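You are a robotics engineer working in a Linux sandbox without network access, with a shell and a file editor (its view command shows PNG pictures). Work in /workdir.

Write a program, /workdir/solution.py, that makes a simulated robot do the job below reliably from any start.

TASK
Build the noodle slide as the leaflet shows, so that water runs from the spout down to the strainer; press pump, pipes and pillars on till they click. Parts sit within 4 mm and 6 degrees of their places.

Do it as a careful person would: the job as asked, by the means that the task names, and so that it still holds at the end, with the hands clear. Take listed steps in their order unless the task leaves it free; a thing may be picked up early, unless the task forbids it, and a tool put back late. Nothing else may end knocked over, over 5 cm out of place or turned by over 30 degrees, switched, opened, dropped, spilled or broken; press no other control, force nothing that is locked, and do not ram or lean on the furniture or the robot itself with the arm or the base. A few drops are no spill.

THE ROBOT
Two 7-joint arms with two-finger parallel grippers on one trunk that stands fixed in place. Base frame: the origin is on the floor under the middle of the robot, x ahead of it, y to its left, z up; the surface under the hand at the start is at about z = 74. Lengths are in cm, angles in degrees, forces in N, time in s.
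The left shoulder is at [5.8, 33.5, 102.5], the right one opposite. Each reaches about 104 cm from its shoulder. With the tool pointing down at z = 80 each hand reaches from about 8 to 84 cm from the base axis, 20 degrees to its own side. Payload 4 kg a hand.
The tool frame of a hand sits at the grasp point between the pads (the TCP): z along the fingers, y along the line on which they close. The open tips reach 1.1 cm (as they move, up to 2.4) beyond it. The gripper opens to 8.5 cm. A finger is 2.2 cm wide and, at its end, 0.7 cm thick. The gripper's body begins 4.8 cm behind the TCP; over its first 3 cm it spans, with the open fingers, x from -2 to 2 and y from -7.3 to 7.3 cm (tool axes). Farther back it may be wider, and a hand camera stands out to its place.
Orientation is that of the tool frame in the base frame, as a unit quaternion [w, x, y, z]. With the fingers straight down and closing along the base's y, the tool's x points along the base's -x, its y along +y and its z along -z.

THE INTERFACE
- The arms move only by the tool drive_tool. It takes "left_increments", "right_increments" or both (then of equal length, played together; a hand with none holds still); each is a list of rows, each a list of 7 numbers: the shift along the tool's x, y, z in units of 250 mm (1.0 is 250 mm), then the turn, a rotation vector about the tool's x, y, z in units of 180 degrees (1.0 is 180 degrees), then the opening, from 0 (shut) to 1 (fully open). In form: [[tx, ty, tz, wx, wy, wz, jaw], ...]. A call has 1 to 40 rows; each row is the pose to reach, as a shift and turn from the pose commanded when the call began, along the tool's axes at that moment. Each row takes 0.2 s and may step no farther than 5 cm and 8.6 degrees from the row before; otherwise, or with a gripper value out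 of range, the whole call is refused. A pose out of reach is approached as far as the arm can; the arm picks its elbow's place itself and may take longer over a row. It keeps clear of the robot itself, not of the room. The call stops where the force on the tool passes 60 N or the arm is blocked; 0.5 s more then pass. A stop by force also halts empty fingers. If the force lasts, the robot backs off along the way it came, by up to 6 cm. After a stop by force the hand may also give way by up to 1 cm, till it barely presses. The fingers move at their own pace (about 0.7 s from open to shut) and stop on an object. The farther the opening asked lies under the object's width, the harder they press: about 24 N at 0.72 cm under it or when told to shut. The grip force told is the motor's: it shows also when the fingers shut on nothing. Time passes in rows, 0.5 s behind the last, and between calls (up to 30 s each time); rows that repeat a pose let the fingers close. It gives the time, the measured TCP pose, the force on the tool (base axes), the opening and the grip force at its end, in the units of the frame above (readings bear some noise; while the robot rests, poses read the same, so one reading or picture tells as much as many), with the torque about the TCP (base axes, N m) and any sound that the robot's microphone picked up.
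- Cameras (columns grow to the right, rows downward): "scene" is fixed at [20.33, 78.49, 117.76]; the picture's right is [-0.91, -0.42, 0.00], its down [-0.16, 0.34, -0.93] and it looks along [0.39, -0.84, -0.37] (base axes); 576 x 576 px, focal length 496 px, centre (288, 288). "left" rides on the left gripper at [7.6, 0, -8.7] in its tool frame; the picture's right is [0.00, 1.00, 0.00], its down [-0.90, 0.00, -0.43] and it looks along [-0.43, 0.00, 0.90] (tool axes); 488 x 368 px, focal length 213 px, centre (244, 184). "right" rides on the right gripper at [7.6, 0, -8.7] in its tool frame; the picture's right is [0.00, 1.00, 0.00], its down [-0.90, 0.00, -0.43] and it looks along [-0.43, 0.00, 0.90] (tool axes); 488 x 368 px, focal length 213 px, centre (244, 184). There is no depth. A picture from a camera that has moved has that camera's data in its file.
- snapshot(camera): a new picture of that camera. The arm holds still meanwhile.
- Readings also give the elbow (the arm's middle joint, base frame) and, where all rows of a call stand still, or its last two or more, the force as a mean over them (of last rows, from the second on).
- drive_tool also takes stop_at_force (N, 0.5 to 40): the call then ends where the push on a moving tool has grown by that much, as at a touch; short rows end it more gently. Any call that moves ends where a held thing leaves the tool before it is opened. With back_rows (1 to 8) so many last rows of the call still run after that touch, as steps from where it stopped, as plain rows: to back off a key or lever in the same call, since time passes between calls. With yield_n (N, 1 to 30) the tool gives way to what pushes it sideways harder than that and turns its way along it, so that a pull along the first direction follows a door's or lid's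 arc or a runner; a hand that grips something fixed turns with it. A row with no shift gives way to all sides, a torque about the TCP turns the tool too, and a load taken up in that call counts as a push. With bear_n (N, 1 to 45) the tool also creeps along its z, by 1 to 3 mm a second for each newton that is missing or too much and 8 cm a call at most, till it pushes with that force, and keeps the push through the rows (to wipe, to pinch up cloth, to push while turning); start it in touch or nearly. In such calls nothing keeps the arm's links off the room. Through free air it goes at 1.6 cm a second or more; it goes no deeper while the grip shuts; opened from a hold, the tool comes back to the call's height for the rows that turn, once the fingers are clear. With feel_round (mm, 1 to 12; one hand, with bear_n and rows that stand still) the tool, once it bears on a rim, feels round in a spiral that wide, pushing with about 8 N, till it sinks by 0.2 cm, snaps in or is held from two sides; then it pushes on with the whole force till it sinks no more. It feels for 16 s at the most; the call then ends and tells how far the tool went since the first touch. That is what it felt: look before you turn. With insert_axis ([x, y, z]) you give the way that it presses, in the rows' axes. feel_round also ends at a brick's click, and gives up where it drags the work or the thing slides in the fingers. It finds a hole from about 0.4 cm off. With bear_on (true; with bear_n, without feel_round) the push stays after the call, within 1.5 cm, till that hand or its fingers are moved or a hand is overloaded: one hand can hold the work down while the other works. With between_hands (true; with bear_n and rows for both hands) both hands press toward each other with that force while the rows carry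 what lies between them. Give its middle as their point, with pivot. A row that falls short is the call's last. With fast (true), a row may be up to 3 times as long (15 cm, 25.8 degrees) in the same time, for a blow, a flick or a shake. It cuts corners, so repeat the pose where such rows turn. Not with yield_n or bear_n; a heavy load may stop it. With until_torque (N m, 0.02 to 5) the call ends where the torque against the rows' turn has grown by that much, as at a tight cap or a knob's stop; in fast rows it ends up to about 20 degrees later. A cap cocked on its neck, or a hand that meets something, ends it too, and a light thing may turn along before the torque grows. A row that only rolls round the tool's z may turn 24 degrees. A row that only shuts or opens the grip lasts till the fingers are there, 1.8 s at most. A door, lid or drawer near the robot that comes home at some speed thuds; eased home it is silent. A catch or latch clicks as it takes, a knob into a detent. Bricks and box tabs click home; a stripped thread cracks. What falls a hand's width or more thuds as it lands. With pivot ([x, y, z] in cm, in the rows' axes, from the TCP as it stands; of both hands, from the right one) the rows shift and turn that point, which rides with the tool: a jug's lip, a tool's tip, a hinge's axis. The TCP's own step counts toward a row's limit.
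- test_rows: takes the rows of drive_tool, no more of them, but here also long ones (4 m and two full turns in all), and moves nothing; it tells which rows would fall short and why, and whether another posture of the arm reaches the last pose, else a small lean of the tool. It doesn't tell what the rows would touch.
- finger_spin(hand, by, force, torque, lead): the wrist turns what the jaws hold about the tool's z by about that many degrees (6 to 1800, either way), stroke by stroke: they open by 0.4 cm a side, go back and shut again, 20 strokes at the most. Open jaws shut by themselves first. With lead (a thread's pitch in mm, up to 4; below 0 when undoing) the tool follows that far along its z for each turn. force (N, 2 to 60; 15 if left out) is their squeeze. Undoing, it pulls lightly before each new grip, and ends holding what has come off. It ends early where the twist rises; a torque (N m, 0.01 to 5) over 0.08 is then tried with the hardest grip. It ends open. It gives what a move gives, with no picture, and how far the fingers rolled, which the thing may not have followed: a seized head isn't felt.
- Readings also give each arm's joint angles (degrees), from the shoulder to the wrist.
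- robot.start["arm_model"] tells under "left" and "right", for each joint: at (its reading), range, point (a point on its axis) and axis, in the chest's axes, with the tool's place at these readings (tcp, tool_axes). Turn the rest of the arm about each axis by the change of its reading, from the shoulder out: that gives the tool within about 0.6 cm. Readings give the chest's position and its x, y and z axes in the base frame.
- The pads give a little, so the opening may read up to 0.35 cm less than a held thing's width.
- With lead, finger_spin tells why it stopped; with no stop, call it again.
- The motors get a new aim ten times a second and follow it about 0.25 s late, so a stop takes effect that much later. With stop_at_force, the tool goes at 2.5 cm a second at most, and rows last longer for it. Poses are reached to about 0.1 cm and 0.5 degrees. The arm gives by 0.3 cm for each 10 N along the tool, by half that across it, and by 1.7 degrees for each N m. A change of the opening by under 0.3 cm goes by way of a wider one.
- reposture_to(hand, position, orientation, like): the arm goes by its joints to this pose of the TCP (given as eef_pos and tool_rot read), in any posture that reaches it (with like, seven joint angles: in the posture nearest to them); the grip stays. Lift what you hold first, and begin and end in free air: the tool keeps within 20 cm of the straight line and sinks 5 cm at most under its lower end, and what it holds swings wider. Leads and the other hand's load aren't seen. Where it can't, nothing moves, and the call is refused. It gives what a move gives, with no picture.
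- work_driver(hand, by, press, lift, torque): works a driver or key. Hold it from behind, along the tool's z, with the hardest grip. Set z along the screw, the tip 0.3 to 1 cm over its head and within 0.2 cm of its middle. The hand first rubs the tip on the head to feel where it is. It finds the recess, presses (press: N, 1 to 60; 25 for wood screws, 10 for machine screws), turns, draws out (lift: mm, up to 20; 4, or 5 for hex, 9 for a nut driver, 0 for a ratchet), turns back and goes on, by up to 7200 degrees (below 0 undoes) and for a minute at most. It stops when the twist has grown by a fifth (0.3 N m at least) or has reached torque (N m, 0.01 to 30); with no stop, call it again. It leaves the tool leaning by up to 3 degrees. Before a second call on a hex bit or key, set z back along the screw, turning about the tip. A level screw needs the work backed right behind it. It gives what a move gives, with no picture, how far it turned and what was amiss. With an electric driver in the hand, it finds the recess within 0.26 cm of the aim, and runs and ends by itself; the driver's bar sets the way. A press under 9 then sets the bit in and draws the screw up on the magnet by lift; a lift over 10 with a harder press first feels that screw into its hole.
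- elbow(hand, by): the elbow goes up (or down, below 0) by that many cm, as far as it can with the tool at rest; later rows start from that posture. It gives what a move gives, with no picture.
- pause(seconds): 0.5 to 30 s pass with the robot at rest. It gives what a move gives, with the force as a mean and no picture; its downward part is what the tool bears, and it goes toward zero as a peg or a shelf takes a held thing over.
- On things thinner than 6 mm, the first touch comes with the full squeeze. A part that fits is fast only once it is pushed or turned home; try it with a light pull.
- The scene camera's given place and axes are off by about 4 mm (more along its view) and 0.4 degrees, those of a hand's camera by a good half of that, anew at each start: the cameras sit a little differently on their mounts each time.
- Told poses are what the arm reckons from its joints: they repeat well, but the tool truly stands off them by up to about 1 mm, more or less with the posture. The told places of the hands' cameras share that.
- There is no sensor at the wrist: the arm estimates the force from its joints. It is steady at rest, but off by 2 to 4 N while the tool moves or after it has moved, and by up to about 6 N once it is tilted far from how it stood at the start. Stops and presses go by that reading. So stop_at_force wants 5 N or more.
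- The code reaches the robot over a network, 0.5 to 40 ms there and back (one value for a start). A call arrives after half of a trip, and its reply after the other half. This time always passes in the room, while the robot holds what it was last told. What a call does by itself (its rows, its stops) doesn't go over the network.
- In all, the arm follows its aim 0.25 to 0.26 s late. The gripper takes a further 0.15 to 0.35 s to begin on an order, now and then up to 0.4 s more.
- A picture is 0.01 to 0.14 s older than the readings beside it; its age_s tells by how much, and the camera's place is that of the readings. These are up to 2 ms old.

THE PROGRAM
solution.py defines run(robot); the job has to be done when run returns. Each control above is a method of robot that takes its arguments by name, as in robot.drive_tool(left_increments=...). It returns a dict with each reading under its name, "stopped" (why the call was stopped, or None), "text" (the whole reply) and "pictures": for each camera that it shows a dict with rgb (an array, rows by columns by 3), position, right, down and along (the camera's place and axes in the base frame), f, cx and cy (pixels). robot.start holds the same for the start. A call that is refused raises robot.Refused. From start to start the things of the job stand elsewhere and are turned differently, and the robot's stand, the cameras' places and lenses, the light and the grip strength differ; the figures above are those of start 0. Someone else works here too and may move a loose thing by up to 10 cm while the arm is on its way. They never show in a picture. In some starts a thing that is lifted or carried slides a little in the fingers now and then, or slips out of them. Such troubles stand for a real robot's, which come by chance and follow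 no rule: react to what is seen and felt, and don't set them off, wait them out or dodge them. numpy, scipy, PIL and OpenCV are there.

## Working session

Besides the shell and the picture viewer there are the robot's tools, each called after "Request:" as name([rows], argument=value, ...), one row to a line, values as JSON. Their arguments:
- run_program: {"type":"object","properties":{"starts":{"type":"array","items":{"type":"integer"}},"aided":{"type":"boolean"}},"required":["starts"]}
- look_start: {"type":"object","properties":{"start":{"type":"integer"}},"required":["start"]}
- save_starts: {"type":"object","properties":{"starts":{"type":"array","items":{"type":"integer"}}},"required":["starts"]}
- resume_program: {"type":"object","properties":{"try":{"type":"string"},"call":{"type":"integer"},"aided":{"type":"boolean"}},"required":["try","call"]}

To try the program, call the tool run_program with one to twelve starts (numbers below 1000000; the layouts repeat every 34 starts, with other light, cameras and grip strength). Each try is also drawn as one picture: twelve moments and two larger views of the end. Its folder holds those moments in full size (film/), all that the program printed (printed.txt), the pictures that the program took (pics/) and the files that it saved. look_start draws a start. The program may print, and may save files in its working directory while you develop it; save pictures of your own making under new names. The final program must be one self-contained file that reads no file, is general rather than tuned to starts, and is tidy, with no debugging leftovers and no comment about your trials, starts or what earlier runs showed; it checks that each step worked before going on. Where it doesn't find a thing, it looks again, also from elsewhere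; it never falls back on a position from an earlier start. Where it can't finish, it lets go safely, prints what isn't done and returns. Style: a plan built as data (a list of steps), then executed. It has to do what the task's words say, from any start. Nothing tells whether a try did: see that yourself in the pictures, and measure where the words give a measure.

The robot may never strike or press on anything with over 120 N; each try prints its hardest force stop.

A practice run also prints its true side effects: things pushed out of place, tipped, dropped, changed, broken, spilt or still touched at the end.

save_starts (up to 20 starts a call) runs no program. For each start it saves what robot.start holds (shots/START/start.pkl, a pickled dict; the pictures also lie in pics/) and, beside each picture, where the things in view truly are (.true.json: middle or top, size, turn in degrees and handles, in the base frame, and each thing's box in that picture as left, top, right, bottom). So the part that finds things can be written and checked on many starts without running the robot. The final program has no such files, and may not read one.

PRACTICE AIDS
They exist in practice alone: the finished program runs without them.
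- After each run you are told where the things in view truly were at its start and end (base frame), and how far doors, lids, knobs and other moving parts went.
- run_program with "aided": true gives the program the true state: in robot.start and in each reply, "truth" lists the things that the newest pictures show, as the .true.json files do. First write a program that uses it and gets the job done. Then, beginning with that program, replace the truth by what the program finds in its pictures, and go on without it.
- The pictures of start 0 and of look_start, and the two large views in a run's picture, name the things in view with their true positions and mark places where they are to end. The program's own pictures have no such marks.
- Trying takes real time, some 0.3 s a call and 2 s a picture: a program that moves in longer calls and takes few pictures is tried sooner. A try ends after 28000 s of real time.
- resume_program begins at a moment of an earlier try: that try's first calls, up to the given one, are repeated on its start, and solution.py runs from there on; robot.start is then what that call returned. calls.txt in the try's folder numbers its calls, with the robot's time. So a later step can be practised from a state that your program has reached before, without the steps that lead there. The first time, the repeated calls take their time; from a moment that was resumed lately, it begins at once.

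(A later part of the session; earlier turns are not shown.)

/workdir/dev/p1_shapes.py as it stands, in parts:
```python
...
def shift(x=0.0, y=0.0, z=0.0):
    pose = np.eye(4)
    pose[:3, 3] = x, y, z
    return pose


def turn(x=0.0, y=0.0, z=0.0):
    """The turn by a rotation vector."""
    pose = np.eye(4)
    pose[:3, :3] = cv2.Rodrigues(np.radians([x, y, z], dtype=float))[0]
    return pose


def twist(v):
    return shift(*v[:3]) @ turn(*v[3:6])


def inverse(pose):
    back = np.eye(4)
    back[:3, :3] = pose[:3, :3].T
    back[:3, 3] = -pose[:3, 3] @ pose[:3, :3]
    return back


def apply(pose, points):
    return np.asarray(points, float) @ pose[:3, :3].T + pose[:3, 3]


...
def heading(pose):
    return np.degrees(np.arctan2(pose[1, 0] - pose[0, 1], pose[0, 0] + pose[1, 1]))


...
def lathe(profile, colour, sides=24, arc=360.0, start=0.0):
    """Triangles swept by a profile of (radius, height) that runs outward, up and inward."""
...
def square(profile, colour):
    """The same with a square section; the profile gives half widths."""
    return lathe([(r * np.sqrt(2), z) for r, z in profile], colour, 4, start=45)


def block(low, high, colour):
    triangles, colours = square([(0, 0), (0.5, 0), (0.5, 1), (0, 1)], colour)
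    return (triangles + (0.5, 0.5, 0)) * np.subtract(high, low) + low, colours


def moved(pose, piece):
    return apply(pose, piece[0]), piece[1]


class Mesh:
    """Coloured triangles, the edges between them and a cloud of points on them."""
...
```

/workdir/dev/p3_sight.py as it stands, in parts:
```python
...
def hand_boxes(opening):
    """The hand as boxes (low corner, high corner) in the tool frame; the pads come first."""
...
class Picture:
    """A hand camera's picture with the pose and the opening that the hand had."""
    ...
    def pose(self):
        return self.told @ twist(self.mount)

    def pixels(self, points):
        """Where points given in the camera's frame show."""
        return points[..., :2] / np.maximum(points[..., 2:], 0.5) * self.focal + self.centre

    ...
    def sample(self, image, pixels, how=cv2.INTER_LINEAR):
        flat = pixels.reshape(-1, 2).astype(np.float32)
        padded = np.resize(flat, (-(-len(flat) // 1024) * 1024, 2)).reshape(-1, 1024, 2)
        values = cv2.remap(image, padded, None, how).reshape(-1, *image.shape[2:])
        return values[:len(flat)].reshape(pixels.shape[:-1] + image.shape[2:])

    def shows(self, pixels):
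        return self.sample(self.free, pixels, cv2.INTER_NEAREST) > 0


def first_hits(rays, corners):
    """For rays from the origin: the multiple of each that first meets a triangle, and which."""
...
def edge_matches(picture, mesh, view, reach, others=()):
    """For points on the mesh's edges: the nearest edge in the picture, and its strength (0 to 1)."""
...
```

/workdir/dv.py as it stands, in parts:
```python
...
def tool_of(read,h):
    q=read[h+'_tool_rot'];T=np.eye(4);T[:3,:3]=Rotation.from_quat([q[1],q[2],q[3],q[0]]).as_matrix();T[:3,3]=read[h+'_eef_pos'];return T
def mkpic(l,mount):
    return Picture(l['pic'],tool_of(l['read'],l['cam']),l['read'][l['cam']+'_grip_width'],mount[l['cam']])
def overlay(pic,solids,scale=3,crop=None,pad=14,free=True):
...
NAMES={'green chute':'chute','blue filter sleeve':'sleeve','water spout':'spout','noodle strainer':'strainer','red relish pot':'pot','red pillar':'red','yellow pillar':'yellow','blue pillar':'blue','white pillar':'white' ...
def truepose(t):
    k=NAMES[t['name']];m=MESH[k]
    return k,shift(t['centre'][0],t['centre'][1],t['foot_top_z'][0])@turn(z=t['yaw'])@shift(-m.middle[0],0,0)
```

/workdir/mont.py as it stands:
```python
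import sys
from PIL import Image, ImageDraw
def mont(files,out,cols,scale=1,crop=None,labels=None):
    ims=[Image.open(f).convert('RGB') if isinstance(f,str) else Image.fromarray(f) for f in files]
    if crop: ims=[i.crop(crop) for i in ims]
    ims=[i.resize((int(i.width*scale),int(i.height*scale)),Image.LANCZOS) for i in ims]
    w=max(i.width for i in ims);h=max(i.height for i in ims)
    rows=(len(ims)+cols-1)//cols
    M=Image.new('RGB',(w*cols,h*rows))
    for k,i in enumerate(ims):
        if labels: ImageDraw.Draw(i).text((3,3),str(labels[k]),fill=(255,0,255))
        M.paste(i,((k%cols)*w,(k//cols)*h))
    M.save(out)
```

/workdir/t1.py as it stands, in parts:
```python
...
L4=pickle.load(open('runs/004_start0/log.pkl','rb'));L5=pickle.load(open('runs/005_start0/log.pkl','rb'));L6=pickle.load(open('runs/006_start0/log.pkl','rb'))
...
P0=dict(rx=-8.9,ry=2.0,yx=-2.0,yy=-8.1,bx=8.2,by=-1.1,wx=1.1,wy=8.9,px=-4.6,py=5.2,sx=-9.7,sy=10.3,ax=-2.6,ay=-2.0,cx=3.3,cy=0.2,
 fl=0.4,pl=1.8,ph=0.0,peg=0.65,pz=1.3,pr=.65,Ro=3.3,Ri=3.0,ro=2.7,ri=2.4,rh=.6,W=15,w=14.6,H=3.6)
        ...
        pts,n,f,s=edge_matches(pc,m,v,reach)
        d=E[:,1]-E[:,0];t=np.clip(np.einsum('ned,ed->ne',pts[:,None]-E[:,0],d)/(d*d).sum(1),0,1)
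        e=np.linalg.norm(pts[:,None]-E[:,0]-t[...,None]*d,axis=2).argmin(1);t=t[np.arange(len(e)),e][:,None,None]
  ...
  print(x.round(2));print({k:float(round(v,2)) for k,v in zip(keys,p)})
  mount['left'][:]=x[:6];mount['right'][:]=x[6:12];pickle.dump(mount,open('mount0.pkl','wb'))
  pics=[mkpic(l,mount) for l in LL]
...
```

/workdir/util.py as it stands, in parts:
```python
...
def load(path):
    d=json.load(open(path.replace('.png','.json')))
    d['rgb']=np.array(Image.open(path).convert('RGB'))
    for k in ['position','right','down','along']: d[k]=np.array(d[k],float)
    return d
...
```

View /workdir/v/a.png

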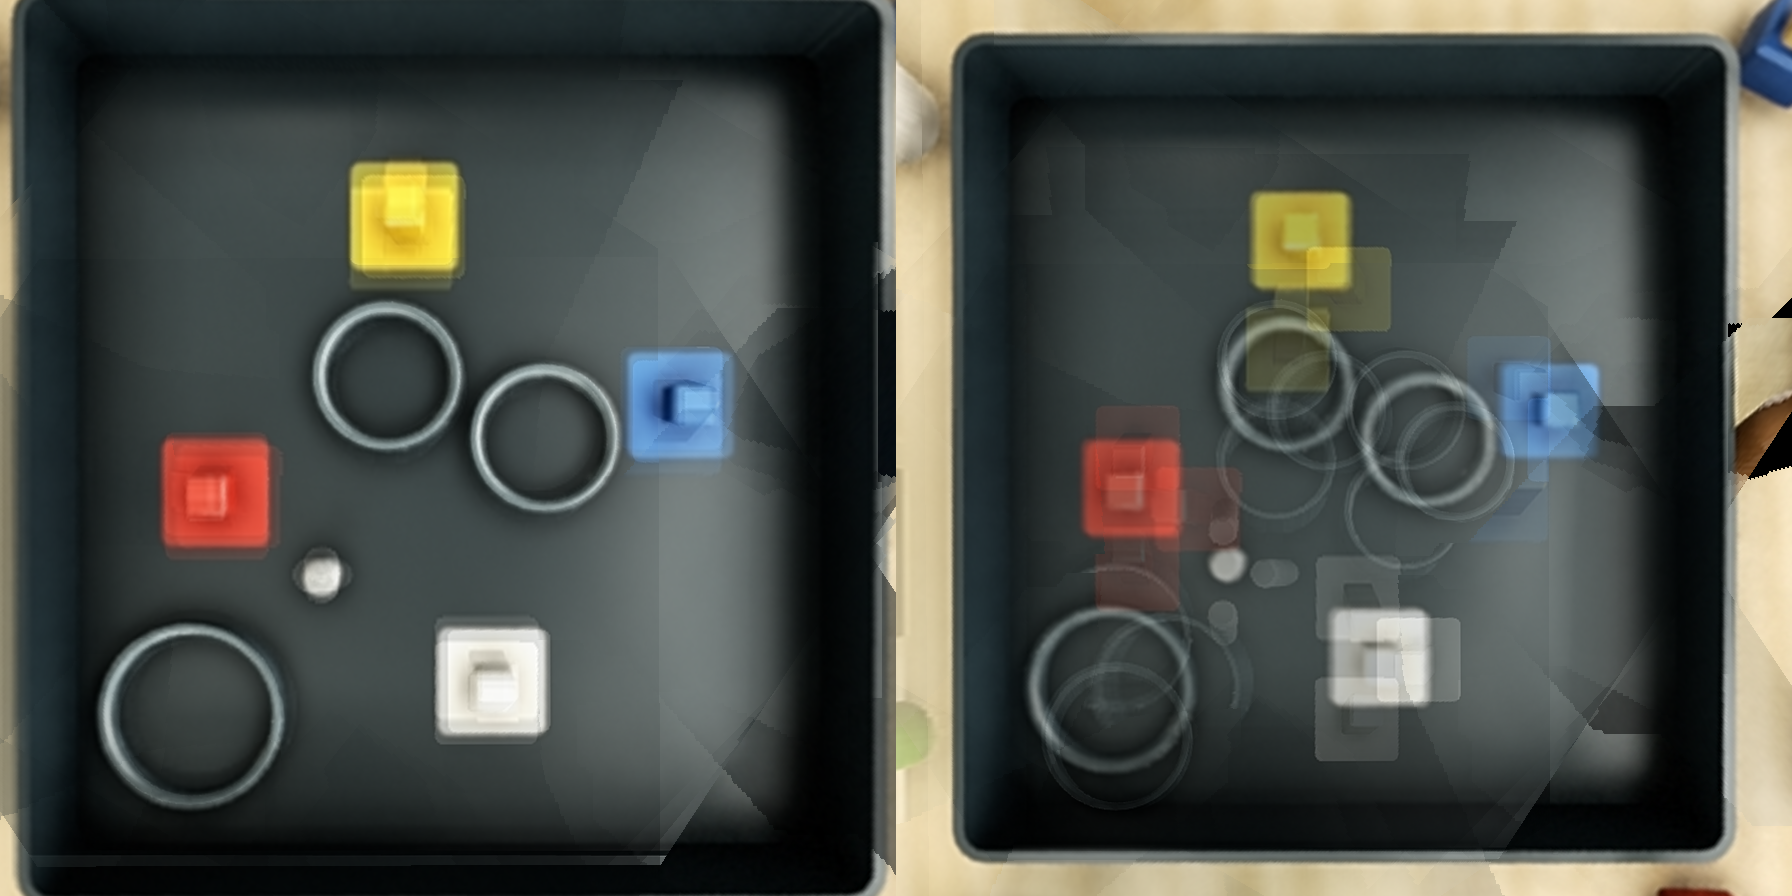

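```bash
cd /workdir; cat > t3.py <<'E'
from dv import *
from t1 import L4,L6
from scipy.optimize import least_squares
from scipy.spatial import cKDTree
mount=pickle.load(open('mount0.pkl','rb'))
def shape_fit(build,P0,items,sig=0.3):
    """items: (log, holder, in-tool pose)"""
    keys=list(P0);p=np.array([P0[k] for k in keys],float);pics=[mkpic(l,mount) for l,_,_ in items];n=len(items)
    B=lambda p: build(**dict(zip(keys,p)))
    x=np.zeros(6+3*n)
    def views(x): return [inverse(pc.pose)@shift(*x[6+3*i:9+3*i])@tool_of(l['read'],h)@G@twist(x[:6]) for i,(pc,(l,h,G)) in enumerate(zip(pics,items))]
    for reach in (5,4,3,2.5,2,2,1.5,1.5):
        cat=lambda p: np.concatenate([q[0] for q in B(p)]).reshape(-1,3)
        m=Mesh(*B(p));base=cat(p);D=np.stack([(cat(p+e*1e-3)-base)*1e3 for e in np.eye(len(p))],-1)
        tree=cKDTree(base);M=[];E=m.ends;Da=D[tree.query(E[:,0])[1]];Db=D[tree.query(E[:,1])[1]]
        for pc,v,(l,h,G) in zip(pics,views(x),items):
            oth=[] if l['cam']==h else [(Mesh(*[block(a,b,DARK) for a,b in hand_boxes(l['read'][h+'_grip_width'])]),inverse(pc.pose)@tool_of(l['read'],h))]
            pts,nn,f,s=edge_matches(pc,m,v,reach,oth)
            d=E[:,1]-E[:,0];t=np.clip(np.einsum('ned,ed->ne',pts[:,None]-E[:,0],d)/(d*d).sum(1),0,1)
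            e=np.linalg.norm(pts[:,None]-E[:,0]-t[...,None]*d,axis=2).argmin(1);t=t[np.arange(len(e)),e][:,None,None]
            M.append((pts,nn,f,s,Da[e]*(1-t)+Db[e]*t))
        k=len(x)
        def res(z):
            r=[(np.sum(pc.pixels(apply(v,pts+J@z[k:]))*nn,1)-f)*np.sqrt(s) for pc,v,(pts,nn,f,s,J) in zip(pics,views(z[:k]),M)]
            return np.concatenate(r+[z[k:]/sig,z[:6]*.5]+[z[6+3*i:9+3*i]*(5 if it[0]['cam']!=it[1] else 300) for i,it in enumerate(items)])
        o=least_squares(res,np.r_[x,np.zeros(len(p))],loss='soft_l1',f_scale=reach*.2);x=o.x[:k];p=p+o.x[k:]
    print({k:float(round(v,2)) for k,v in zip(keys,p)},x.round(2),np.median(np.abs(o.fun)).round(2))
    m=Mesh(*B(p))
    return [overlay(pc,[(m,pc.pose@v)],4,True,free=False) for pc,v in zip(pics,views(x))]
def G(zg,yaw=0): return inverse(shift(z=zg-74)@turn(z=yaw)@turn(y=180))
def its(k,zg): return [(L4[k+j],'right',G(zg)) for j in (2,3,4)]
def tile(ims,out,h=420):
    ims=[cv2.resize(i,None,fx=h/max(i.shape[:2]),fy=h/max(i.shape[:2]),interpolation=cv2.INTER_AREA) for i in ims];mont(ims,out,5)
ims=[]
ims+=shape_fit(lambda R,h,c,r,H:[lathe([(0,0),(R,0),(R,h-.2),(c,h),(r,h),(r,H),(.42,H),(.42,h),(0,h)],WHITE)],dict(R=1.8,h=3.5,c=1.6,r=.65,H=4.8),its(15,76.8))[:2]
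ims+=shape_fit(lambda R,h,s,t,r,H:[square([(0,0),(R,0),(R,h),(s,h),(s,t),(r,t),(r,H),(0,H)],WHITE)],dict(R=1.6,h=1.8,s=1,t=3.5,r=.65,H=4.8),its(20,76.6))[:2]
ims+=shape_fit(lambda R,h,g,s,t,r,H:[lathe([(0,0),(R,0),(R,h),(s,g),(s,t),(r,t),(r,H),(.42,H),(.42,t),(0,t)],WHITE)],dict(R=1.35,h=1.65,g=2.1,s=.9,t=10.5,r=.65,H=11.8),its(25,83))[:2]
ims+=shape_fit(lambda R,r,H:[lathe([(r,0),(R,0),(R,H),(r,H),(r,0)],WHITE)],dict(R=2.15,r=1.9,H=2.8),its(30,76.3))[:2]
ims+=shape_fit(lambda r,h,R,H,q:[lathe([(0,0),(r,0),(r,h),(R,H),(q,H),(r-.2,h),(0,h)],WHITE,32)],dict(r=2.8,h=.8,R=3.87,H=4,q=3.67),its(35,77))[:2]
ims+=shape_fit(lambda r,h,R,H,q:[lathe([(0,0),(r,0),(r,h),(R,H),(q,H),(r-.2,h),(0,h)],WHITE,32)],dict(r=2.2,h=.8,R=2.5,H=4,q=2.3),its(40,77))[:2]
def spout(R,h,c,H,z,e,lo,r):
    def tube(a,b):
        way=np.subtract(b,a);return moved(shift(*a)@turn(y=np.degrees(np.arctan2(way[0],way[2]))),lathe([(r,0),(r,np.linalg.norm(way))],TAN,12))
    B=[(1.6,0,z),(e-.8,0,z),(e-.24,0,z-.24),(e,0,z-.8),(e,0,lo)]
    return [lathe([(0,0),(R,0),(R,h),(c,H),(0,H)],GREEN)]+[tube(a,b) for a,b in zip(B,B[1:])]
ims+=shape_fit(spout,dict(R=1.6,h=2.8,c=1.3,H=3.2,z=2.3,e=5.8,lo=.6,r=.45),[(L6[j],'left',G(76.3)) for j in (11,13,14,12,15)])[:3]
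tile(ims,'v/a.png')
def chute(a,b,z,sl,c,R,r,bx,by,bz):
    slope=shift(z=z)@turn(y=sl)@turn(y=90)
    t=lathe([(0,a-c),(R,a-c),(R,b),(r,b),(r,a),(0,a)],[GREEN,GREEN,GREEN,LIME,GREEN],12,180,-90)
    rims=[block((0,s,a),(0.001,s+R-r,b),GREEN) for s in (-R,r)]+[block((0,-R,a-c),(0.001,R,a),GREEN)]
    return [moved(slope,q) for q in [t]+rims]+[block((-bx,-by,0),(bx,by,bz),GREEN)]
ims=shape_fit(chute,dict(a=-9,b=8.9,z=4.15,sl=4,c=.3,R=2.2,r=1.95,bx=2,by=1.4,bz=1.5),[(L6[j],'left',G(77.6)) for j in (3,4,5,6,7)],1)
tile(ims,'v/b.png',420);mont([cv2.resize(i,None,fx=.6,fy=.6,interpolation=cv2.INTER_AREA) for i in ims],'v/b.png',3)
E
python3 t3.py
```

```text
{'R': 1.83, 'h': 3.39, 'c': 1.62, 'r': 0.63, 'H': 4.69} [-0.1   0.01 -0.04 -0.4   1.38 -0.25 -0.    0.   -0.    0.07 -0.03  0.27
  0.09 -0.02  0.25] 0.18
{'R': 1.57, 'h': 1.8, 's': 0.96, 't': 3.44, 'r': 0.69, 'H': 4.74} [-0.13  0.11 -0.06  0.53 -0.31  1.5  -0.    0.   -0.    0.18  0.01  0.15
  0.16  0.01  0.22] 0.22
{'R': 1.35, 'h': 1.48, 'g': 1.97, 's': 0.88, 't': 10.32, 'r': 0.6, 'H': 11.55} [-0.2   0.01  0.06 -0.42  1.3  -0.13 -0.    0.   -0.    0.15  0.01  0.19
  0.16 -0.03  0.17] 0.22
{'R': 2.1, 'r': 2.04, 'H': 2.81} [-0.4   0.03  0.09 -0.86  4.39  3.41 -0.    0.   -0.    0.26 -0.06  0.17
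  0.16  0.77  0.13] 0.37
{'r': 2.87, 'h': 0.67, 'R': 3.84, 'H': 4.0, 'q': 3.55} [-0.12  0.   -0.06  0.36  1.96  2.   -0.    0.   -0.    0.07 -0.03  0.23
  0.08  0.07  0.17] 0.27
{'r': 2.19, 'h': 0.95, 'R': 2.41, 'H': 3.91, 'q': 2.3} [ 0.07  0.02 -0.12  0.12  1.22  0.11 -0.    0.   -0.    0.07  0.09  0.41
  0.07 -0.01  0.38] 0.24
{'R': 1.63, 'h': 2.71, 'c': 1.3, 'H': 3.13, 'z': 2.39, 'e': 5.8, 'lo': 0.68, 'r': 0.49} [-0.17 -0.04 -0.11 -0.26  0.07  0.17  0.    0.   -0.    0.04  0.31 -0.05
 -0.06  0.33  0.01  0.15 -0.18  0.04  0.14  0.02  0.02] 0.2
{'a': -8.82, 'b': 9.13, 'z': 4.1, 'sl': 4.24, 'c': 0.38, 'R': 2.18, 'r': 2.01, 'bx': 1.89, 'by': 1.4, 'bz': 1.55} [-0.15 -0.03 -0.08 -0.4  -0.43 -0.23  0.    0.    0.    0.12 -0.21  0.01
 -0.36  0.12 -0.02 -0.38  0.09 -0.01  0.08  0.39 -0.06] 0.14
```

View /workdir/v/a.png

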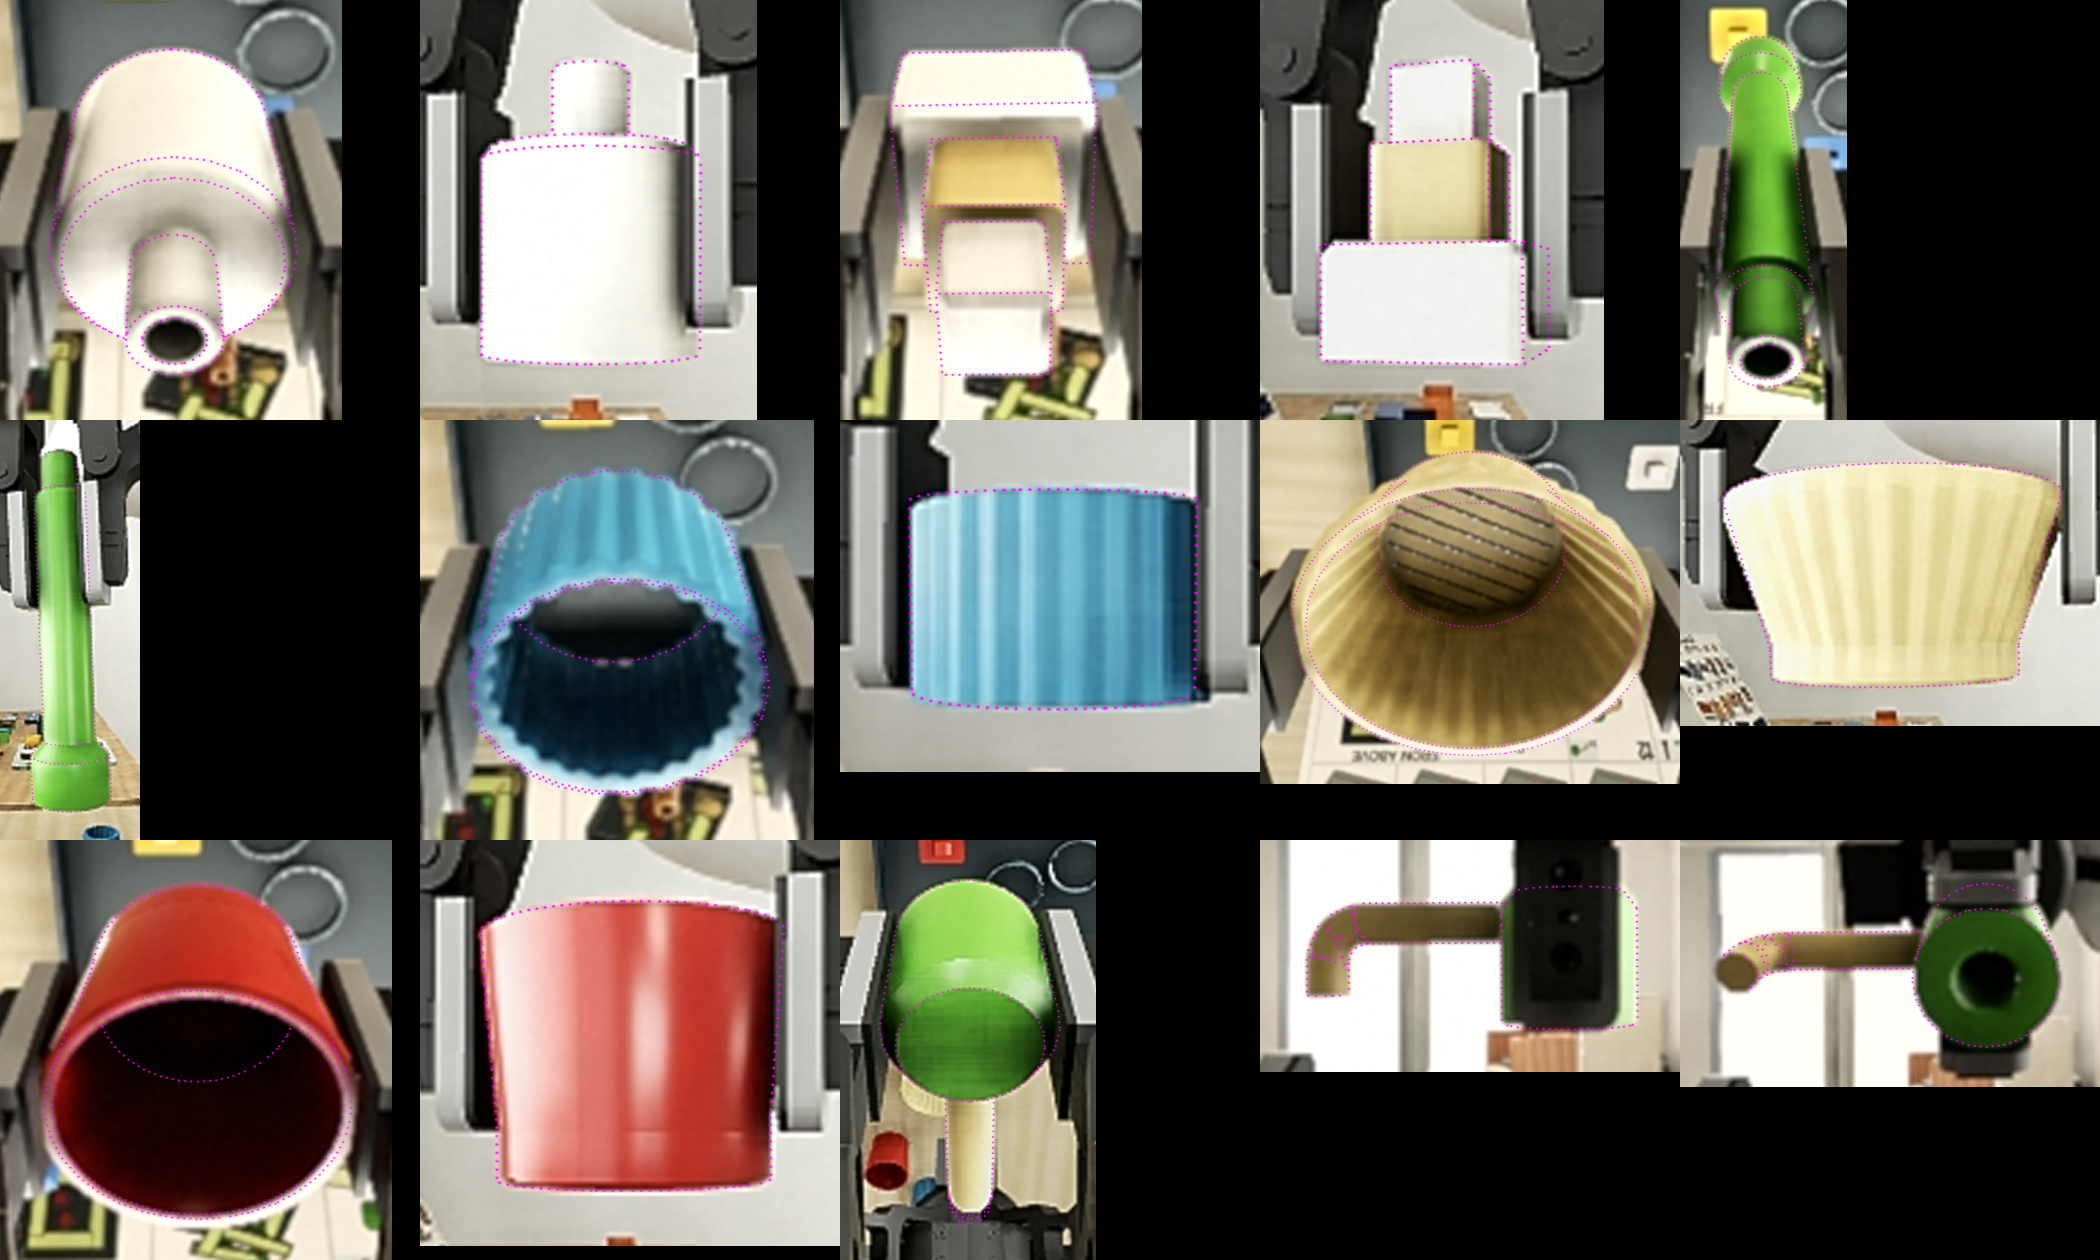

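View /workdir/v/b.png

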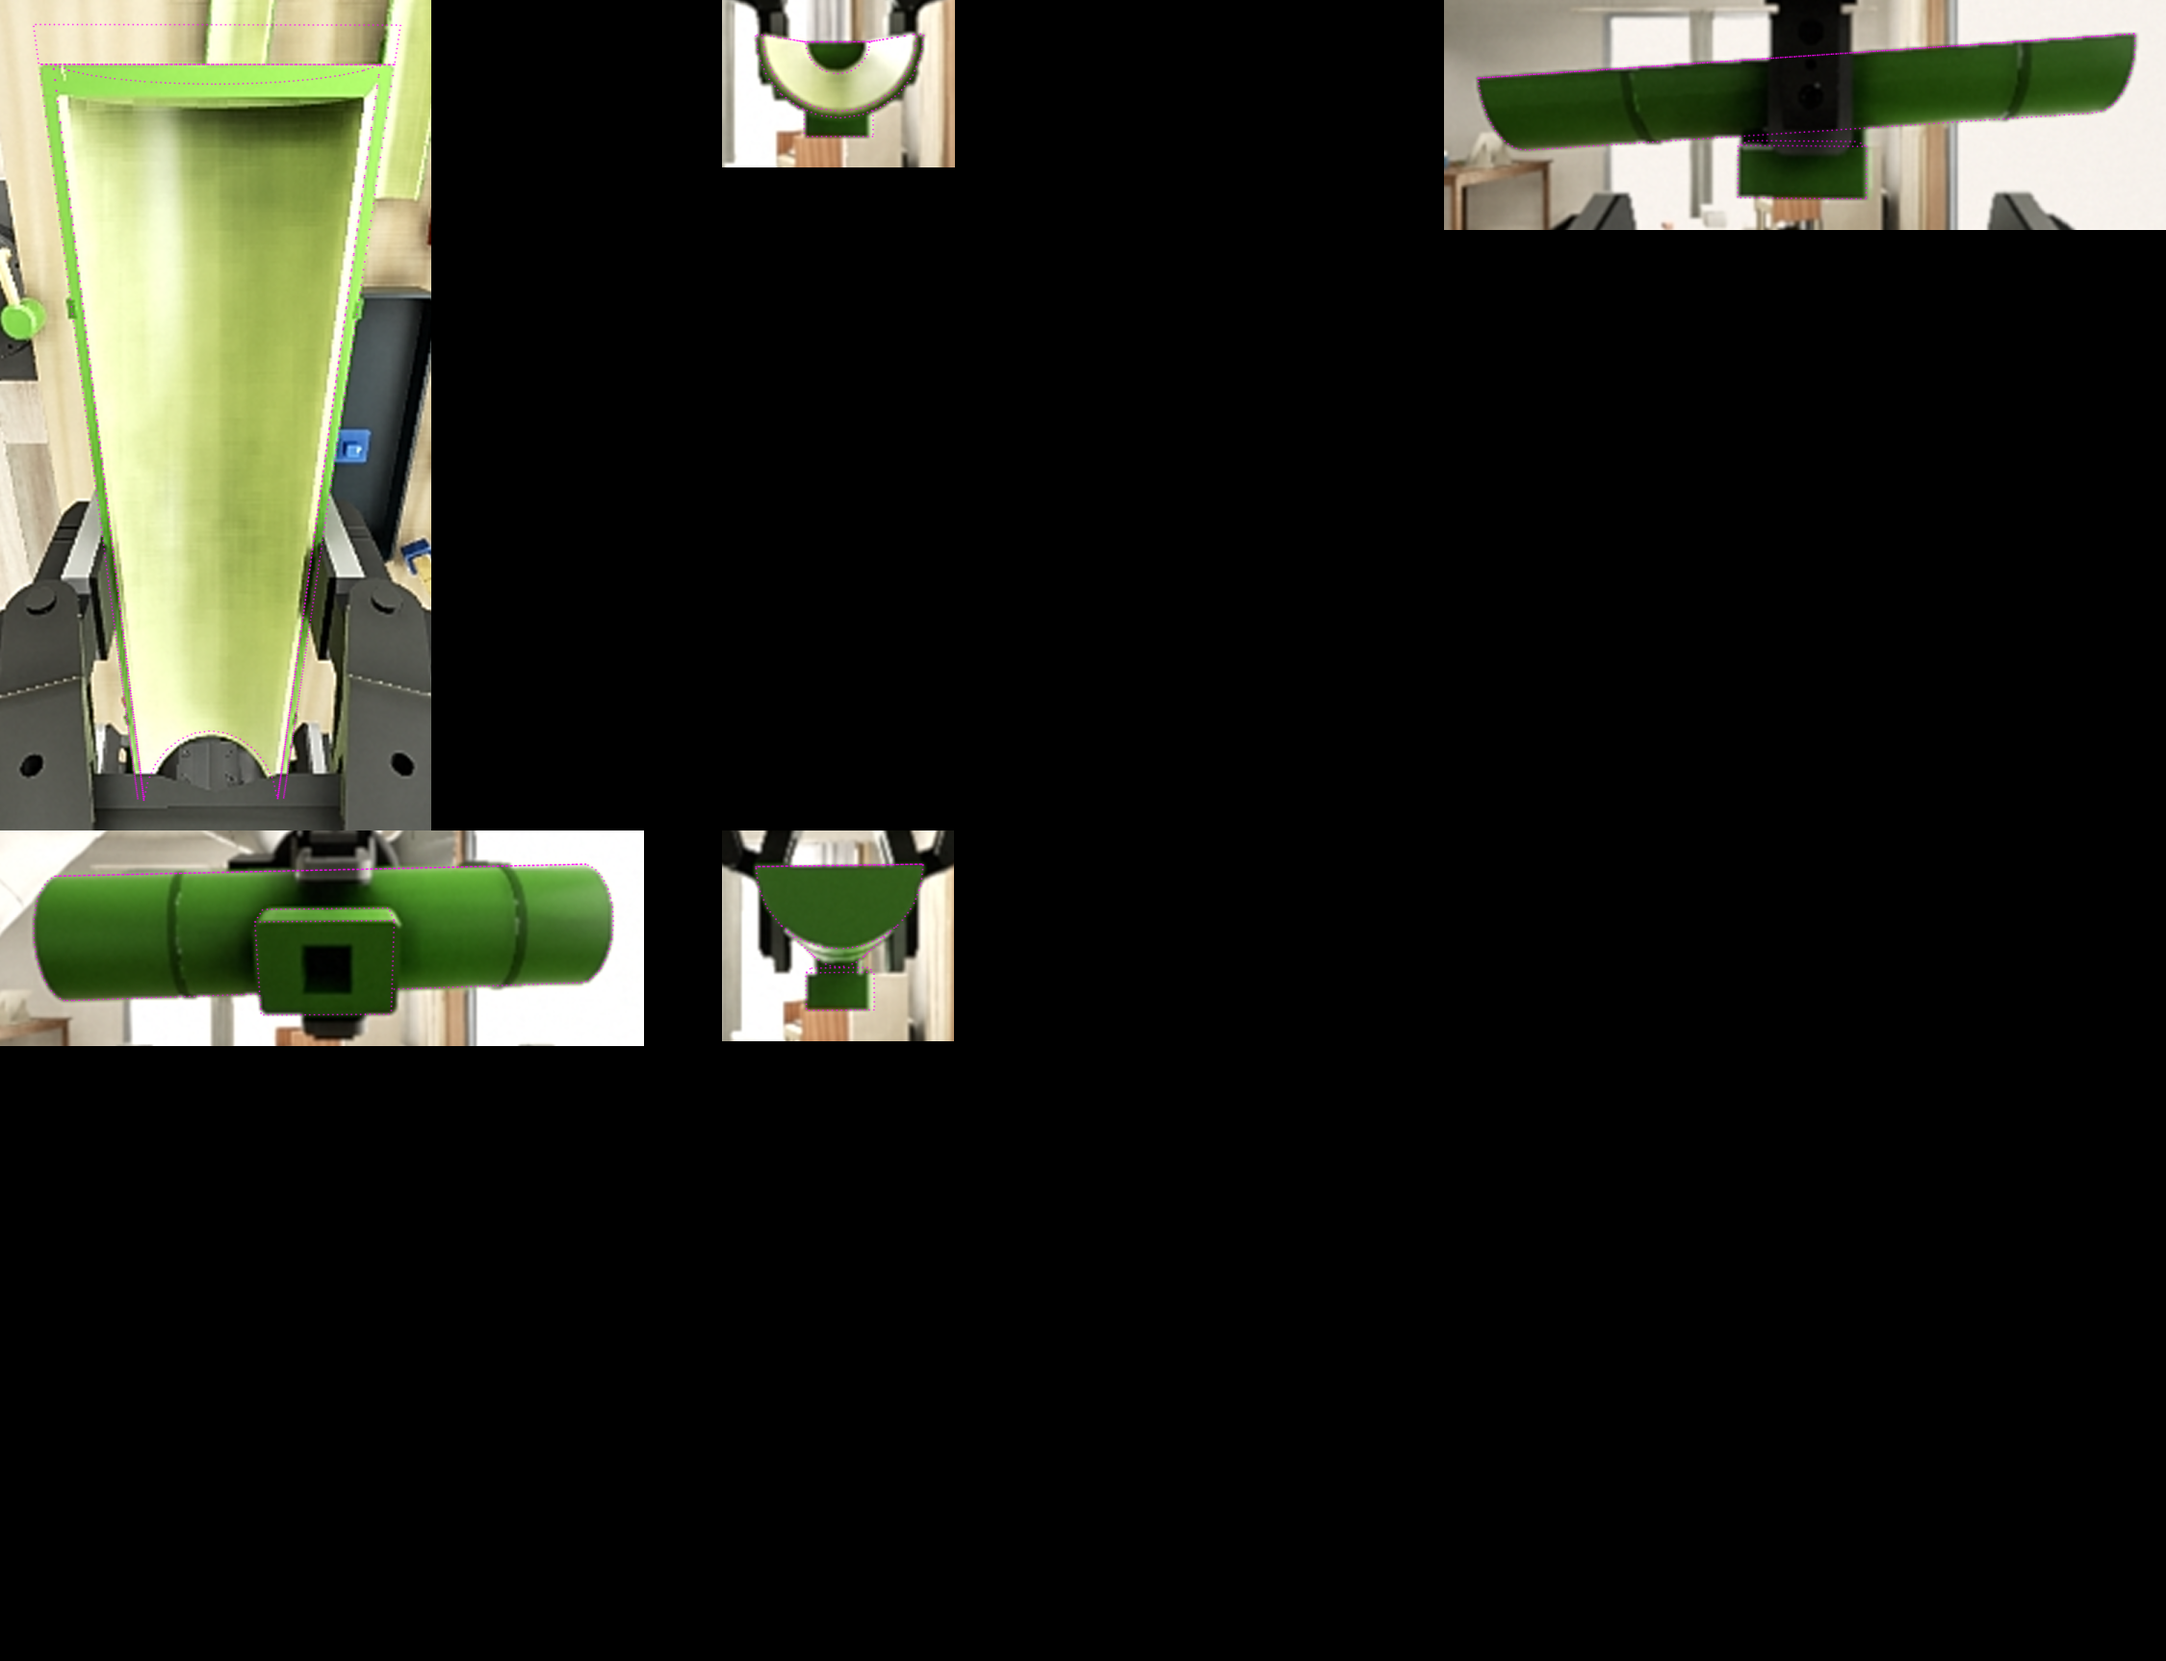

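```bash
cd /workdir; cat > dev/p2_kit.py <<'E'


# ---------------------------------------------------------------- the kit

TABLE = 74.0
FLOOR = 0.48
PEG = 1.1
POSTS = {"red": (-8.5, 1.6), "yellow": (-1.6, -8.5), "blue": (8.5, -1.6), "white": (1.6, 8.5)}
PUMP_PEG = (-4.5, 4.5)
STRAINER_RING = (-9.1, 9.5)
POT_RINGS = ((-2.1, -2.55), (3.5, -0.37))


def pillar_mesh(height, colour):
    shoulder = height - 1.3
    return Mesh(square([(0, 0), (1.58, 0), (1.58, 1.8), (0.98, 1.8), (0.98, shoulder), (0.68, shoulder),
                        (0.68, height - 0.05), (0, height - 0.05)], [colour] * 3 + [TAN] * 2 + [colour] * 2))


def pipe_mesh(height, colour):
    shoulder = height - 1.3
    return Mesh(lathe([(0, 0), (1.35, 0), (1.35, 1.5), (0.9, 2.0), (0.9, shoulder), (0.62, shoulder), (0.62, height),
                       (0.42, height), (0.42, shoulder), (0, shoulder)], [colour] * 7 + [DARK] * 2, 20))


def pump_mesh():
    return Mesh(lathe([(0, 0), (1.82, 0), (1.82, 3.25), (1.6, 3.48), (0.63, 3.48), (0.63, 4.78), (0.42, 4.78),
                       (0.42, 3.5), (0, 3.5)], [WHITE] * 6 + [DARK] * 2))


def cup_mesh(foot, rim, colour):
    return Mesh(lathe([(0, 0), (foot, 0), (foot, 0.75), (rim, 4), (rim - 0.2, 4), (foot - 0.2, 0.4), (0, 0.4)], colour, 28))


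def chute_mesh():
    """Water runs along +x; the socket stands at the origin."""
    back, wall, mouth, outer, inner = -9.25, -8.95, 9.0, 2.2, 1.95
    trough = [lathe([(0, back), (outer, back), (outer, mouth), (inner, mouth), (inner, wall), (0, wall)],
                    [GREEN, GREEN, LIME, LIME, GREEN], 12, 180, -90),
              block((0, -outer, back), (0.01, outer, wall), GREEN)]
    trough += [block((0, side, wall), (0.01, side + outer - inner, mouth), GREEN) for side in (-outer, inner)]
    return Mesh(*[moved(shift(z=4.1) @ turn(y=94.1), piece) for piece in trough],
                block((-1.95, -1.4, 0), (1.95, 1.4, 1.5), GREEN))


def spout_mesh():
    """The nozzle points along +x; the cap stands at the origin."""
    def tube(a, b):
        way = np.subtract(b, a)
        pose = shift(*a) @ turn(y=np.degrees(np.arctan2(way[0], way[2])))
        return moved(pose, lathe([(0.47, 0), (0.47, np.linalg.norm(way))], TAN, 12))

    bends = [(1.6, 0, 2.4), (5.0, 0, 2.4), (5.56, 0, 2.16), (5.8, 0, 1.6), (5.8, 0, 0.7)]
    return Mesh(lathe([(0, 0), (1.61, 0), (1.61, 2.8), (1.3, 3.18), (0, 3.18)], GREEN),
                *[tube(a, b) for a, b in zip(bends, bends[1:])])


def mark_pieces():
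    """The basin's coloured plates and pegs."""
    plates = [moved(shift(*POSTS[name], FLOOR), square([(1.93, 0), (0.68, 0), (0.68, PEG), (0, PEG)], colour))
              for name, colour in (("red", RED), ("yellow", YELLOW), ("blue", BLUE), ("white", WHITE))]
    return plates + [moved(shift(*PUMP_PEG, FLOOR), lathe([(0.61, 0), (0.61, PEG), (0, PEG)], WHITE, 16))]


def wall_pieces():
    x, y = 14.0, 14.8
    return [block((*low, 0), (*high, 3.55), DARK) for low, high in
            (((-x, -y), (0.4 - x, y)), ((x - 0.4, -y), (x, y)), ((-x, -y), (x, 0.4 - y)), ((-x, y - 0.4), (x, y)))]

MARKS = Mesh(*mark_pieces())
BASIN = Mesh(*mark_pieces(), *wall_pieces(), block((-14.0, -14.8, 0), (14.0, 14.8, FLOOR - 0.02), DARK))
MESH=dict(
 pump=pump_mesh(),
 sleeve=Mesh(lathe([(1.9,0),(2.14,0),(2.14,2.8),(1.9,2.8),(1.9,0)],CYAN)),
 pot=cup_mesh(2.2,2.48,RED),strainer=cup_mesh(2.83,3.87,TAN),
 green=pipe_mesh(11.8,GREEN), brown=pipe_mesh(8.6,BROWN),
 red=pillar_mesh(16.8,RED),yellow=pillar_mesh(12.8,YELLOW),blue=pillar_mesh(8.8,BLUE),white=pillar_mesh(4.8,WHITE),
 chute=chute_mesh(),spout=spout_mesh())
E
cat >> dv.py <<'E'
def start_truth(i):
    T={}
    for c in ['scene','right','left']:
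        for t in json.load(open(f'/workdir/shots/{i}/pics/000_{c}.true.json'))['things']: T[(t['name'],tuple(t['centre']))]=t
    return [truepose(t) for t in T.values() if t['name'] in NAMES]
def render_labels(pic,solids,step=1):
    lab=np.full((pic.height,pic.width),-1);dep=np.full(lab.shape,np.inf);who=np.full(lab.shape,-1)
    for k,(m,T) in enumerate(solids):
        v=inverse(pic.pose)@T;P=apply(v,m.vertices)
        if (P[:,2]<1).any(): continue
        px=pic.pixels(P);lo=np.maximum(np.floor(px.min(0)),0).astype(int);hi=np.minimum(np.ceil(px.max(0))+1,(pic.width,pic.height)).astype(int)
        if (hi<=lo).any(): continue
        X,Y=np.meshgrid(np.arange(lo[0],hi[0]),np.arange(lo[1],hi[1]));X=X.ravel();Y=Y.ravel();C=apply(v,m.corners)
        front=np.sum(C[:,0]*(m.normals@v[:3,:3].T),1)<0;C=C[front];col=m.colours[front]
        for a in range(0,len(X),8000):
            x,y=X[a:a+8000],Y[a:a+8000]
            d,f=first_hits(np.stack([(x-pic.centre[0])/pic.focal,(y-pic.centre[1])/pic.focal,x*0+1.],1),C)
            ok=d<dep[y,x];dep[y[ok],x[ok]]=d[ok];lab[y[ok],x[ok]]=col[f[ok]];who[y[ok],x[ok]]=k
    return lab,who
E
cat > t4.py <<'E'
from dv import *
import util
out=[]
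for i in range(20):
    s=pickle.load(open(f'shots/{i}/start.pkl','rb'));tr=start_truth(i)
    pics={h:Picture(s['pictures'][h],tool_of(s,h),s[h+'_grip_width'],np.zeros(6)) for h in ('left','right')}
    big=Mesh(*[(apply(T,MESH[k].corners),MESH[k].colours) for k,T in tr])
    for h,pc in pics.items():
        x,sup=fit(big,[pc],lambda x:[inverse(pc.told@twist(x))],[.25]*3+[.3]*3,(3,2,1.5));pc.mount=x
    # basin: brute force
    best=[]
    g=np.stack(np.meshgrid(np.arange(46,70,.5),np.arange(-18,12,.5)),-1).reshape(-1,2)
    for yaw in range(-14,15,2):
        sc=0
        for pc in pics.values():
            r,gr,b=np.moveaxis(cv2.GaussianBlur(pc.rgb,(0,0),2),2,0)
            for nm,im in (('red',r-np.maximum(gr,b)),('yellow',np.minimum(r,gr)-b-40),('blue',b-r)):
                P=np.c_[g+apply(turn(z=yaw),[*POSTS[nm],0])[:2],np.full(len(g),74.5)];u=pc.pixels(apply(inverse(pc.pose),P))
                sc=sc+np.clip(pc.sample(im,u),-20,90)*pc.shows(u)
        best.append((sc.max(),*g[sc.argmax()],yaw))
    _,x0,y0,a0=max(best);T=shift(x0,y0,74)@turn(z=a0)
    x,sup=fit(MARKS,list(pics.values()),lambda x:[inverse(pc.pose)@T@shift(x[0],x[1])@turn(z=x[2]) for pc in pics.values()],[1,1,3]);T=T@shift(x[0],x[1])@turn(z=x[2])
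    print(i,T[:2,3].round(1),round(heading(T),1),round(sup,2),[p.mount.round(2) for p in pics.values()][0])
    for h,pc in pics.items():
        lab,who=render_labels(pc,[(MESH[k],P) for k,P in tr]+[(BASIN,T)])
        out.append(dict(i=i,h=h,rgb=pc.rgb.astype(np.uint8),lab=lab,who=who,free=pc.free,pose=pc.pose,basin=T,kinds=[k for k,_ in tr]+['basin'],mount=pc.mount))
pickle.dump(out,open('lab_start.pkl','wb'))
E
python3 t4.py
```

```text
0 [56.5 -4.3] 0.0 0.36 [-0.1  -0.25  0.16 -0.08  0.07  0.33]
1 [55.3 -6.6] -0.0 0.22 [-0.28 -0.19 -0.09 -0.1   0.02  0.07]
2 [51.4  2.1] -7.9 0.28 [ 0.16  0.12 -0.18  0.22 -0.19  0.14]
3 [51.5  1.8] 8.1 0.22 [ 0.38  0.01 -0.19 -0.03  0.06  0.09]
4 [60.3 -1.6] 0.4 0.22 [-0.09 -0.13 -0.02 -0.09  0.1   0.05]
5 [55.2 -4.2] 1.8 0.2 [ 0.06  0.16  0.02  0.23 -0.02  0.19]
6 [50.4 -6.9] 7.2 0.24 [ 0.11  0.08 -0.1   0.15  0.16  0.1 ]
7 [60.3 -6.6] 0.5 0.22 [ 0.06  0.09 -0.17 -0.13 -0.02 -0.03]
8 [55.3 -9.2] 0.2 0.2 [ 0.02 -0.12  0.35 -0.03 -0.12  0.14]
9 [56.6  5.7] 0.1 0.33 [ 0.02 -0.11  0.29 -0.18  0.13 -0.04]
10 [52.3 -3.1] -4.8 0.23 [-0.09  0.25  0.53  0.16 -0.15 -0.04]
11 [51.8  6.9] -9.8 0.21 [-0.14  0.03 -0.45 -0.17 -0.03  0.28]
12 [52.8 -9.3] 0.1 0.21 [ 0.09  0.12 -0.3  -0.12 -0.19  0.17]
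13 [50.2  5.9] -0.0 0.21 [-0.21 -0.01  0.   -0.16 -0.16  0.2 ]
14 [55.8 -7.1] 5.5 0.22 [ 0.19 -0.14 -0.04 -0.39  0.01 -0.03]
15 [66.6  3.3] -0.2 0.37 [ 0.05 -0.23 -0.67 -0.28 -0.19  0.08]
16 [61.6 -1.6] 0.1 0.35 [-0.12  0.08 -0.27 -0.26  0.21 -0.04]
17 [55.1  7.1] 0.8 0.32 [-0.3  -0.22  0.19 -0.15  0.14 -0.16]
18 [ 61.5 -11.7] -0.2 0.36 [-0.03  0.11 -0.26  0.   -0.15  0.03]
19 [51.9 -3.3] -11.2 0.17 [-0.17 -0.3   0.33  0.06  0.03 -0.15]
```

```bash
cd /workdir; cat > t5.py <<'E'
from dv import *
D=pickle.load(open('lab_start.pkl','rb'))
CN='WOOD DARK WHITE RED YELLOW BLUE CYAN GREEN LIME BROWN TAN'.split()
S={};refs=[]
for d in D:
    rgb=cv2.GaussianBlur(d['rgb'].astype(np.float32),(0,0),.7);lab=d['lab'];P=d['pose']
    Y,X=np.mgrid[:368,:488];r=np.stack([(X-243.5)/212.7,(Y-183.5)/212.7,X*0+1.],-1)@P[:3,:3].T;G=P[:3,3]+r*((74-P[2,3])/r[...,2])[...,None]
    rel=G-d['basin'][:3,3]
    wood=(lab<0)&(d['free']>0)&(rel[...,0]>-22)&(rel[...,0]<20)&(rel[...,1]>-50)&(rel[...,1]<45)&(np.abs(rel[...,:2]).max(-1)>19)
    wood=cv2.erode(wood.astype(np.uint8),np.ones((4,4)))>0
    ref=np.median(rgb[wood],0);refs.append(ref)
    n=rgb/ref*np.array([1,.92,.73])
    S.setdefault('WOOD',[]).append(n[wood][::40])
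    for k,kind in enumerate(d['kinds'][:-1]):
        for c in np.unique(lab[d['who']==k]):
            m=cv2.erode(((d['who']==k)&(lab==c)&(d['free']>0)).astype(np.uint8),np.ones((3,3)))>0
            if m.sum(): S.setdefault(CN[c]+'-'+kind,[]).append(n[m])
refs=np.array(refs);print(np.percentile(np.c_[refs,refs[:,1]/refs[:,0],refs[:,2]/refs[:,0]],[0,10,50,90,100],axis=0).round(2))
img=np.full((900,1500,3),255,np.uint8)
for k in sorted(S):
    v=np.concatenate(S[k]).astype(np.float32);h=cv2.cvtColor(v[None],cv2.COLOR_RGB2HSV)[0];h[:,0]=(h[:,0]+60)%360-60
    q=np.percentile(h,[3,15,50,85,97],axis=0);print('%-14s %6d'%(k,len(v)),'H',q[:,0].round().astype(int),'S',q[:,1].round(2),'V',q[:,2].round(2))
    for p,c in list(zip(h,v))[::max(1,len(v)//1500)]:
        col=tuple(int(x) for x in np.clip(c*220,0,235)) if k!='WOOD' else (0,0,0)
        if k.startswith('WHITE'): col=(255,0,255)
        if k=='TAN-strainer': col=(0,200,255)
        cv2.circle(img,(int((p[0]+30)*5.5),int(p[1]*890)),1,col,-1)
Image.fromarray(img).save('v/a.png')
E
python3 t5.py
```

```text
[[180.34 168.5  133.8    0.89   0.7 ]
 [186.09 182.64 146.7    0.9    0.72]
 [210.12 197.06 165.46   0.94   0.78]
 [240.69 219.8  192.03   0.99   0.88]
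 [254.22 241.67 206.8    1.02   0.9 ]]
BLUE-blue        3983 H [207 211 217 220 227] S [0.16 0.37 0.55 0.67 0.76] V [0.21 0.34 0.55 0.86 0.94]
BROWN-brown      6670 H [26 27 28 30 33] S [0.5  0.6  0.72 0.78 0.84] V [0.28 0.4  0.54 0.75 0.91]
CYAN-sleeve     11287 H [188 193 199 205 213] S [0.35 0.47 0.62 0.82 0.92] V [0.1  0.22 0.51 0.83 0.92]
DARK-brown         38 H [ 6 13 23 27 30] S [0.47 0.55 0.71 0.94 0.97] V [0.09 0.12 0.19 0.34 0.38]
DARK-green         97 H [ 88  98 107 116 117] S [0.4  0.6  0.81 0.95 0.99] V [0.03 0.06 0.14 0.34 0.53]
DARK-pump         180 H [ 39  44  53  85 130] S [0.04 0.08 0.12 0.17 0.24] V [0.07 0.17 0.34 0.53 0.68]
GREEN-chute     12684 H [ 75  83  91  97 101] S [0.29 0.41 0.69 0.86 0.93] V [0.15 0.24 0.47 0.78 0.94]
GREEN-green      8682 H [83 88 93 96 99] S [0.47 0.58 0.7  0.76 0.79] V [0.34 0.46 0.63 0.85 0.99]
GREEN-spout      9227 H [ 77  88  94  98 101] S [0.42 0.54 0.63 0.74 0.84] V [0.21 0.37 0.88 0.95 1.01]
LIME-chute     128654 H [59 64 67 71 74] S [0.19 0.24 0.38 0.47 0.52] V [0.63 0.82 0.95 1.09 1.18]
RED-pot         39499 H [-1  1  4  8 14] S [0.4  0.67 0.88 0.97 0.99] V [0.07 0.13 0.34 0.71 0.89]
RED-red          5950 H [ 5  6  7 11 16] S [0.4  0.64 0.79 0.89 0.95] V [0.34 0.47 0.73 1.03 1.14]
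TAN-blue         4465 H [36 39 42 46 48] S [0.31 0.36 0.47 0.58 0.62] V [0.57 0.7  0.86 1.06 1.14]
TAN-red         18538 H [36 40 44 46 57] S [0.27 0.37 0.48 0.58 0.63] V [0.68 0.78 0.94 1.1  1.23]
TAN-spout        1773 H [43 45 46 49 59] S [0.12 0.23 0.33 0.4  0.46] V [0.89 0.99 1.08 1.18 1.23]
TAN-strainer    52060 H [39 40 43 46 48] S [0.31 0.4  0.53 0.64 0.71] V [0.32 0.44 0.66 0.97 1.1 ]
TAN-white        1519 H [37 39 42 45 46] S [0.29 0.36 0.48 0.57 0.61] V [0.48 0.56 0.79 1.   1.09]
TAN-yellow      10531 H [38 40 44 46 48] S [0.29 0.37 0.5  0.6  0.66] V [0.62 0.74 0.93 1.1  1.21]
WHITE-pump      13621 H [27 39 44 49 58] S [0.04 0.06 0.12 0.17 0.28] V [0.53 0.86 1.08 1.18 1.25]
WHITE-white      5568 H [36 40 44 48 57] S [0.06 0.09 0.14 0.22 0.31] V [0.48 0.66 0.98 1.16 1.22]
WOOD            30077 H [39 41 42 44 51] S [0.19 0.22 0.27 0.33 0.4 ] V [0.55 0.87 1.   1.05 1.11]
YELLOW-yellow    4946 H [37 40 44 50 56] S [0.51 0.66 0.76 0.88 0.95] V [0.41 0.6  0.88 1.14 1.19]
```

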